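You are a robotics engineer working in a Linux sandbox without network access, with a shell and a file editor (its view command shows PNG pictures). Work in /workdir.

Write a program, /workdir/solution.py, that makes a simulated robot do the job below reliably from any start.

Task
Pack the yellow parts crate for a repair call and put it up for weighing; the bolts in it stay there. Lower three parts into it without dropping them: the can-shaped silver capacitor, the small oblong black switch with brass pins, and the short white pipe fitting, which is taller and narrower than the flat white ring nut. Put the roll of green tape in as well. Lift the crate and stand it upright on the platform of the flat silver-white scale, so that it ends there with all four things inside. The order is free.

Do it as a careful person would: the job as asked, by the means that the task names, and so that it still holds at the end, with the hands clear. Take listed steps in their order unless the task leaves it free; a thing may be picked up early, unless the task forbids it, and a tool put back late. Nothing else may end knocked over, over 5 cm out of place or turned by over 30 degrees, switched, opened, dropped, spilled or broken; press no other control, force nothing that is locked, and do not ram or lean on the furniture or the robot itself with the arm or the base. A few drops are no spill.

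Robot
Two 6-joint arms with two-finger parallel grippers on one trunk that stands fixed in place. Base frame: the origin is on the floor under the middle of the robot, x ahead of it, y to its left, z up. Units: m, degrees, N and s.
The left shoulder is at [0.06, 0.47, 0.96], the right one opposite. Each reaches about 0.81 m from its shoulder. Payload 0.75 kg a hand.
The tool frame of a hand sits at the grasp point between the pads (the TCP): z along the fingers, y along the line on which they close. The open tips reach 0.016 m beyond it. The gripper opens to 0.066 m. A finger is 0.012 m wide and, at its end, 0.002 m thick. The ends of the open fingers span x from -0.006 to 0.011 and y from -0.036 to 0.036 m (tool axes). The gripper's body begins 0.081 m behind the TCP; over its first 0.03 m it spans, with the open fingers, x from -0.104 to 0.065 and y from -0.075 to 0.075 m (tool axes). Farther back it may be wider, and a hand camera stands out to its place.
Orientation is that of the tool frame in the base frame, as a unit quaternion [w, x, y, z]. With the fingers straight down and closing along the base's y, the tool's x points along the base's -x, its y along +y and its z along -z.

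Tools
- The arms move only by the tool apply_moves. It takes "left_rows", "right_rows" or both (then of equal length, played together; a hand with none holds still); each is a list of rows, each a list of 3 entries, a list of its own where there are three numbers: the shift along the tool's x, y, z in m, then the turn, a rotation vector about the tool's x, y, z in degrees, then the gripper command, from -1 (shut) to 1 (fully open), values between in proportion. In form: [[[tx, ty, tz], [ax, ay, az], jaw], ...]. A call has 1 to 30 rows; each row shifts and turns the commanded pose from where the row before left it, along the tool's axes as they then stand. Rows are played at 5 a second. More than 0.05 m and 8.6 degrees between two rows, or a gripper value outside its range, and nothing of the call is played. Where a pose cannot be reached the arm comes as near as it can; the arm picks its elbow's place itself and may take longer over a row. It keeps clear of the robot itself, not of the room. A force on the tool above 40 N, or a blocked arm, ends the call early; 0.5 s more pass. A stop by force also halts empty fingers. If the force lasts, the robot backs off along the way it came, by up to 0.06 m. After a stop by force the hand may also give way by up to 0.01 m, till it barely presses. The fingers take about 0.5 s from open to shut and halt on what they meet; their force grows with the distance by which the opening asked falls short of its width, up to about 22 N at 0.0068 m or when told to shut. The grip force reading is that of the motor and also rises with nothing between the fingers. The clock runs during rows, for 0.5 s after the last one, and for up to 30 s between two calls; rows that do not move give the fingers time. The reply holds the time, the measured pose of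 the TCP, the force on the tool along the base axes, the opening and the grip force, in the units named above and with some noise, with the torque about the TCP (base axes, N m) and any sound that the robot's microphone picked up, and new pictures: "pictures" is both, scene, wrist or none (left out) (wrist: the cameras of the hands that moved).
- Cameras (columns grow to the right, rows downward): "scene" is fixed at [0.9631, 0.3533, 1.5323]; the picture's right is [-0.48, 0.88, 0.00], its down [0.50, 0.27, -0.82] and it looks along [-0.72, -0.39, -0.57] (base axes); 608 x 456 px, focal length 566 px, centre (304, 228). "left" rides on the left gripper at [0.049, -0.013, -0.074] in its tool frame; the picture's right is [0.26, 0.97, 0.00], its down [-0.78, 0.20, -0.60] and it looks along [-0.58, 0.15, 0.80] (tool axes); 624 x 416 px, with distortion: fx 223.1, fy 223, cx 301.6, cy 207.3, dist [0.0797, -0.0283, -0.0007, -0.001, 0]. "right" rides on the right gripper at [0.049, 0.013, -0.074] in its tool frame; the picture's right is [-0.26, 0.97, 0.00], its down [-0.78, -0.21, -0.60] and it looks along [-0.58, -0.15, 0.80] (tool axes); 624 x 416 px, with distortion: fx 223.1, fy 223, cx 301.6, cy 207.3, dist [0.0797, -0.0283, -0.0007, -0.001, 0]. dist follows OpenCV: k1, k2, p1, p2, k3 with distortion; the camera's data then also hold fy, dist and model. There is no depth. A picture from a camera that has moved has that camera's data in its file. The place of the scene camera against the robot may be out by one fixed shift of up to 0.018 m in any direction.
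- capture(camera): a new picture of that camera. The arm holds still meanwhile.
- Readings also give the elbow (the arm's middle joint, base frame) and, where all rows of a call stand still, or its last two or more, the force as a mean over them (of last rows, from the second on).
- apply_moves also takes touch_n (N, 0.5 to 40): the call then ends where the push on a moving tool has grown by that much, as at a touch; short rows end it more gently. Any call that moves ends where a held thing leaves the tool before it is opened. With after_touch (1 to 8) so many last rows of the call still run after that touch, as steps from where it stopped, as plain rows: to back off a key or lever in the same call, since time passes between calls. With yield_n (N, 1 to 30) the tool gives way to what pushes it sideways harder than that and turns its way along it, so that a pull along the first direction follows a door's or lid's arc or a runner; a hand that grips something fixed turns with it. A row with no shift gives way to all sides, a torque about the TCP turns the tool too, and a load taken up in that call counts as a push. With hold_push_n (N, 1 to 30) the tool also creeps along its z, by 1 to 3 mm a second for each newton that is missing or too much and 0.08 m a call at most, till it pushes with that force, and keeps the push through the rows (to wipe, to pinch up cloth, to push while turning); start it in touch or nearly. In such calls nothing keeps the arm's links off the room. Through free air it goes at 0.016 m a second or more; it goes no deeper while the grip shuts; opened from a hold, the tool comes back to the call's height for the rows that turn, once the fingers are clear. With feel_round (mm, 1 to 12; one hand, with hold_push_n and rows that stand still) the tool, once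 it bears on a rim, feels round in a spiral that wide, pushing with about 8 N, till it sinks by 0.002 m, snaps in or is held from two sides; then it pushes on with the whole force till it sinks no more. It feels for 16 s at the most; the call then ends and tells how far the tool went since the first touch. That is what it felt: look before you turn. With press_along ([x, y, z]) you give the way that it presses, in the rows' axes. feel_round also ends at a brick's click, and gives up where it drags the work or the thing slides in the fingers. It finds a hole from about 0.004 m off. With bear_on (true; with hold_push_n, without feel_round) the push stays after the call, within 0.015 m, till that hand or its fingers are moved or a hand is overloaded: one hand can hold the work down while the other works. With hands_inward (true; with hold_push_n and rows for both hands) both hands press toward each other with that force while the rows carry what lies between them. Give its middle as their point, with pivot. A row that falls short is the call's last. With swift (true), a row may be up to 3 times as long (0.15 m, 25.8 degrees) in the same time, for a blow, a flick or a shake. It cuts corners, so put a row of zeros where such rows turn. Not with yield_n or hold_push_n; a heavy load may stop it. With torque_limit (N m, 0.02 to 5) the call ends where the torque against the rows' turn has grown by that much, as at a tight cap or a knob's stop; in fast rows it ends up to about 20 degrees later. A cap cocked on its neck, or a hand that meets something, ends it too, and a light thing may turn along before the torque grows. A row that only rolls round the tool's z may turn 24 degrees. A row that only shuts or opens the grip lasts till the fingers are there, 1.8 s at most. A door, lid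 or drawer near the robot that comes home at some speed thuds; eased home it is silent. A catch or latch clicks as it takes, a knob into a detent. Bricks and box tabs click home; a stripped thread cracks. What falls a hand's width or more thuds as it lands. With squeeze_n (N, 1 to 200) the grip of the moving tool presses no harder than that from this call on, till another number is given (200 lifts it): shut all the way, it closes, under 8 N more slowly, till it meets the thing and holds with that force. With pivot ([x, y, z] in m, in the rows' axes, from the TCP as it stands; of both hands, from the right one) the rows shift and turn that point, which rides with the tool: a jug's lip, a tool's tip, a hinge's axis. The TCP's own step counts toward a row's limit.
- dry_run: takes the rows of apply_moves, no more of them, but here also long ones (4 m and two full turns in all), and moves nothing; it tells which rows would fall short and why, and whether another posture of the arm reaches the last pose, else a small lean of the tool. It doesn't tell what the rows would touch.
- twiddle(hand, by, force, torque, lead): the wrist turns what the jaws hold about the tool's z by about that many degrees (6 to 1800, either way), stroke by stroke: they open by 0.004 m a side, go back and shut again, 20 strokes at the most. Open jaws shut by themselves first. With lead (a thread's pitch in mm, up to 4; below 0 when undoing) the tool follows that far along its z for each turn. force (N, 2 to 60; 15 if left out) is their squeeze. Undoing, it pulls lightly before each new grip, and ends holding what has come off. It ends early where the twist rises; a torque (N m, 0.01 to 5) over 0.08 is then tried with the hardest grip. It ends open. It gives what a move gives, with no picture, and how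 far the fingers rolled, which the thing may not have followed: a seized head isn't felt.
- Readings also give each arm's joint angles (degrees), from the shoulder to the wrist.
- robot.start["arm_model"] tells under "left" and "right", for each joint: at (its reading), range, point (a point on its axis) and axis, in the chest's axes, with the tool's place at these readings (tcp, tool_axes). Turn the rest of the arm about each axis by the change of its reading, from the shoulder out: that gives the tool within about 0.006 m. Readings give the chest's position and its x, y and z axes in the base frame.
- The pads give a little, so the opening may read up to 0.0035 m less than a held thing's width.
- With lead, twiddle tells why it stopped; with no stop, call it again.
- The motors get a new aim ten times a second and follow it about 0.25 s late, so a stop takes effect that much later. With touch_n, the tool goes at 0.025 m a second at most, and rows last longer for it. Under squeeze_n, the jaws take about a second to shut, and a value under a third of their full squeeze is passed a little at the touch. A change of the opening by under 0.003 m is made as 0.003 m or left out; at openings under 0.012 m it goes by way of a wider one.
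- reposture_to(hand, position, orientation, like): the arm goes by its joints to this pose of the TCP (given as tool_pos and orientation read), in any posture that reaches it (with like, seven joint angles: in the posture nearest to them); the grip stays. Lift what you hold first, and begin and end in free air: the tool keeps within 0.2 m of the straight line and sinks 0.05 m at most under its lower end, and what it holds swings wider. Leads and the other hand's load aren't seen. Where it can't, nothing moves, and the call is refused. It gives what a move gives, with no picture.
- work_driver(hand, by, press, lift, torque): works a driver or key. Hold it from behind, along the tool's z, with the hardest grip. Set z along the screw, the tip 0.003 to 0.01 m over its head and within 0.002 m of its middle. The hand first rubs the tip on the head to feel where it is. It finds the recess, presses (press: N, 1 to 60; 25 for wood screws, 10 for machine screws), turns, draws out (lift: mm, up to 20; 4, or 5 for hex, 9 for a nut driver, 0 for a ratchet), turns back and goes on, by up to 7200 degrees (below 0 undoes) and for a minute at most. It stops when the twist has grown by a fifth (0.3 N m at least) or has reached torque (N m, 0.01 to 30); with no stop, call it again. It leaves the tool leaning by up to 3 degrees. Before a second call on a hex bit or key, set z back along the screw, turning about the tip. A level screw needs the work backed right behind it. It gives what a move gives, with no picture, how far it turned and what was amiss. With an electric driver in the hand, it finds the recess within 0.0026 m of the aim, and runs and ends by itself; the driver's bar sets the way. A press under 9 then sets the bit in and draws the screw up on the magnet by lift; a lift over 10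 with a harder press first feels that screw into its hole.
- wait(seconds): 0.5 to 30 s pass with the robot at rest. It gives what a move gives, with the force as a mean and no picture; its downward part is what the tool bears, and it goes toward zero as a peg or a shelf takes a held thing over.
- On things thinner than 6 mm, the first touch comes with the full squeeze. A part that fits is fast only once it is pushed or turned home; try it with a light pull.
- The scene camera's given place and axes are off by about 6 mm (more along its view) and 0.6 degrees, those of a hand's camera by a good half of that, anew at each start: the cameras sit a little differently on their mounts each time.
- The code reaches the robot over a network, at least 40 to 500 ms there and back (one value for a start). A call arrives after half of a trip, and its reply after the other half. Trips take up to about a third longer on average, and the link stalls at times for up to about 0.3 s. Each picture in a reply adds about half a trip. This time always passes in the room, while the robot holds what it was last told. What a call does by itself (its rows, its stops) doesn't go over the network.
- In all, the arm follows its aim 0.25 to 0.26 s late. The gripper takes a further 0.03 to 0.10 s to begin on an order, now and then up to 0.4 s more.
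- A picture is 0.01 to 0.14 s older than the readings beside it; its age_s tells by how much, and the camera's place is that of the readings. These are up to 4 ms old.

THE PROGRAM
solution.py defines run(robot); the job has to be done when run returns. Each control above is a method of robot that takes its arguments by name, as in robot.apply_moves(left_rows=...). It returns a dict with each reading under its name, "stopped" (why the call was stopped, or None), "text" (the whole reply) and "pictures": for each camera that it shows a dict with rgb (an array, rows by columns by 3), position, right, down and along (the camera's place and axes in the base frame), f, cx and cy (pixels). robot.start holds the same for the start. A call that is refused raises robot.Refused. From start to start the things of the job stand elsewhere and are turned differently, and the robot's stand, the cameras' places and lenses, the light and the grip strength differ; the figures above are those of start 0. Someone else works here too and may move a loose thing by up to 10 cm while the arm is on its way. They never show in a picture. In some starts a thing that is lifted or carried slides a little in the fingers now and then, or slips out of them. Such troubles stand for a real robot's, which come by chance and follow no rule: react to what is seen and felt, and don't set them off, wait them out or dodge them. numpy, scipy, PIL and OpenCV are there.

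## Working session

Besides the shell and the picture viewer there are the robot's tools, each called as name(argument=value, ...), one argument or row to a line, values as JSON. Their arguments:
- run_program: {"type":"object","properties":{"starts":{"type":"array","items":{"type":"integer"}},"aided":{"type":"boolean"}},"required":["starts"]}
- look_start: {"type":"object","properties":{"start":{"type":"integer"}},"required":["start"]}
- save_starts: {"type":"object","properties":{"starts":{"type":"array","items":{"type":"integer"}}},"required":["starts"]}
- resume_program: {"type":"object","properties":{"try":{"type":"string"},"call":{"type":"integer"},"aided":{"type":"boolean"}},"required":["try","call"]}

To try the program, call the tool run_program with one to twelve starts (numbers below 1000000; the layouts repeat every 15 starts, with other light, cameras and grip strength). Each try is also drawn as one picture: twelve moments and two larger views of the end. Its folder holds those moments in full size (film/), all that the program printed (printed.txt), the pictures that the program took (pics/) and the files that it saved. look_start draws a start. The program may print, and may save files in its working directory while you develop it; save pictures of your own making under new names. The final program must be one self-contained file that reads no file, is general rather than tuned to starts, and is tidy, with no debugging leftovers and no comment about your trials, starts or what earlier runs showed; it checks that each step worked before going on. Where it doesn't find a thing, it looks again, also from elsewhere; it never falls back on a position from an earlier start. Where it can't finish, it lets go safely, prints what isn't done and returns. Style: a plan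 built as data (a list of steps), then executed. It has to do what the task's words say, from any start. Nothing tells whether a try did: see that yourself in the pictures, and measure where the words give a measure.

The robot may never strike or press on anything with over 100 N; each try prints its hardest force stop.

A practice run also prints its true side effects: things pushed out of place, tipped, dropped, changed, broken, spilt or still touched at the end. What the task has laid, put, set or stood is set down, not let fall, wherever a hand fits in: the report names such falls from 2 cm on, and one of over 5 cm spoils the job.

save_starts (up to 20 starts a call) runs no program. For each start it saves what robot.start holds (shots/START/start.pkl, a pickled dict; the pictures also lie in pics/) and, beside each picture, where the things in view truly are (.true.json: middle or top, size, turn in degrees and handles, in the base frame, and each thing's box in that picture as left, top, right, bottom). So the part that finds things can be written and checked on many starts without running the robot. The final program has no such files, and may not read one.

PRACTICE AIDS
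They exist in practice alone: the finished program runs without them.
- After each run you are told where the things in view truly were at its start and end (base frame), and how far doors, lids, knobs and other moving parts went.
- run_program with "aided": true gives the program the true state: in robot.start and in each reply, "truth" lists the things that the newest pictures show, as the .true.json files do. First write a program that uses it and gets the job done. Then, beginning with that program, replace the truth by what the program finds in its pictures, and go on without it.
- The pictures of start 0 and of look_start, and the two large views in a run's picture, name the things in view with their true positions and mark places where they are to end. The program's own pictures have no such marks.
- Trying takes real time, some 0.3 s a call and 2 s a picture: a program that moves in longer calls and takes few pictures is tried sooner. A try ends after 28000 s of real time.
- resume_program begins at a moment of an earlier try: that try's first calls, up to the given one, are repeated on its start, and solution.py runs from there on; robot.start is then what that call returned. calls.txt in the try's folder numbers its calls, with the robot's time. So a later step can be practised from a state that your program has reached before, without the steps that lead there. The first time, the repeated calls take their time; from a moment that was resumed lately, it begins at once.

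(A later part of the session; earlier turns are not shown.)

View /workdir/dev/b.png

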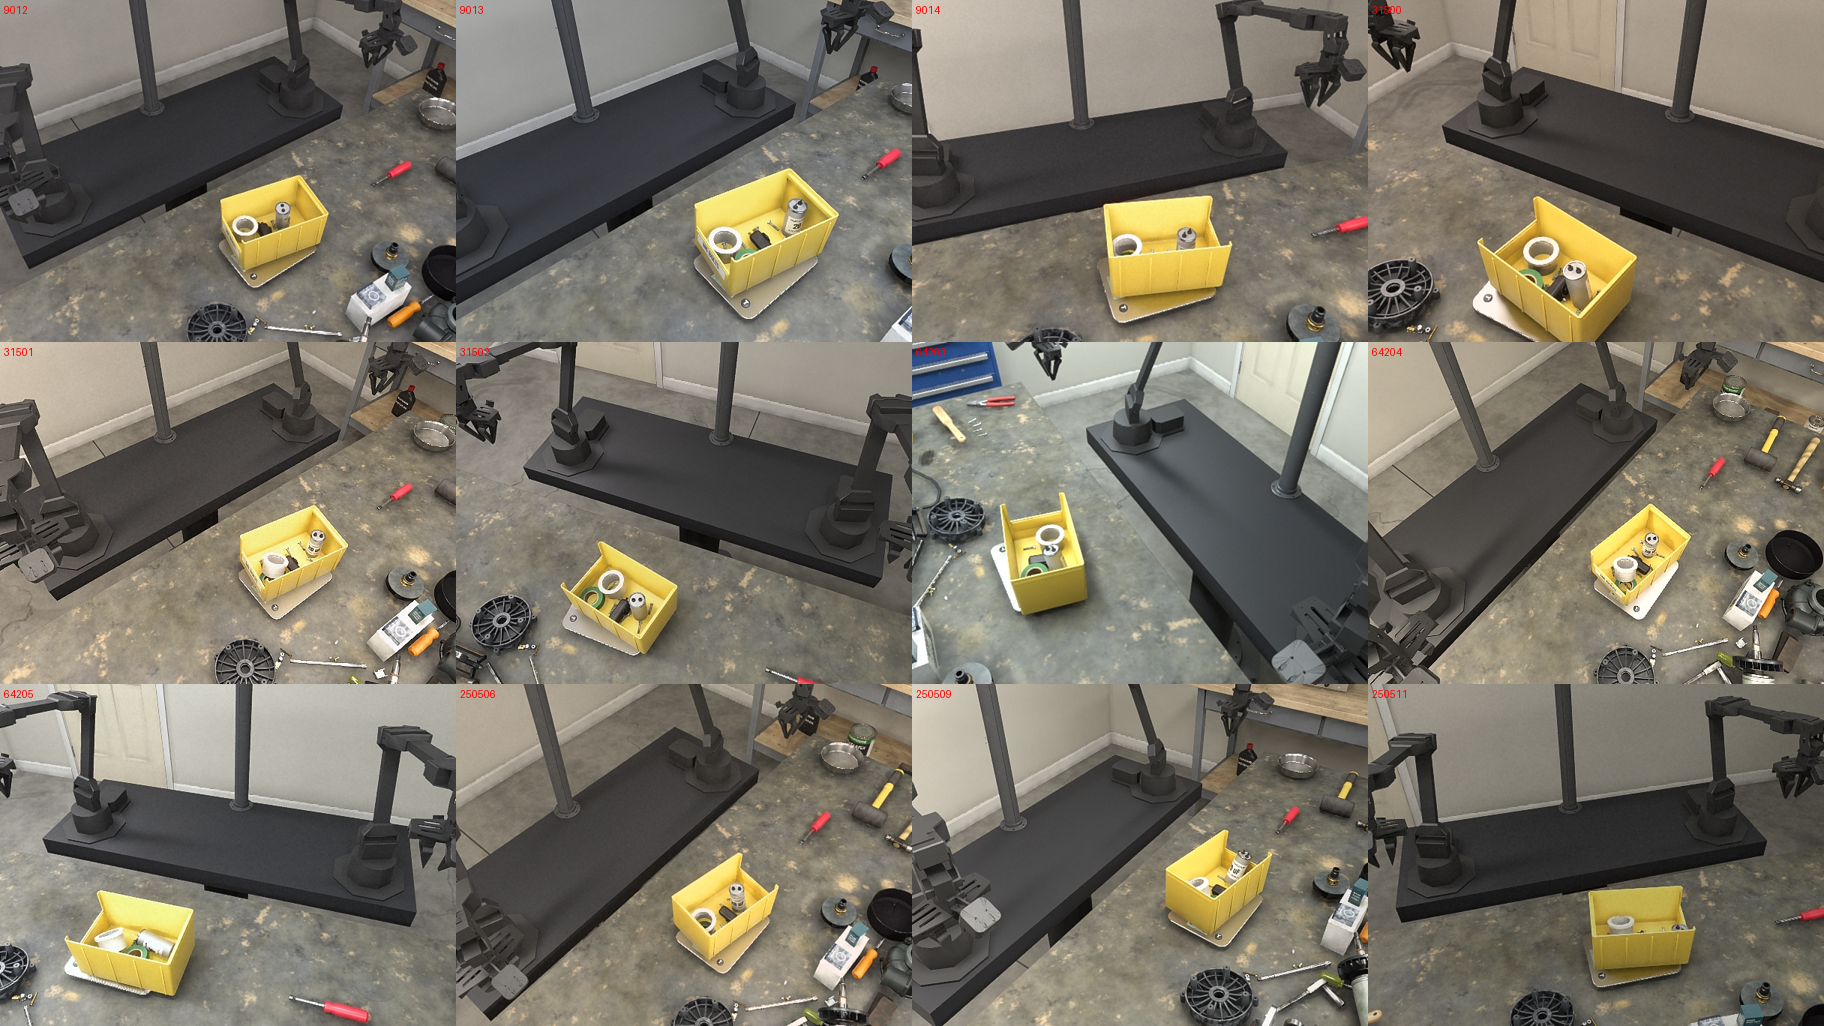

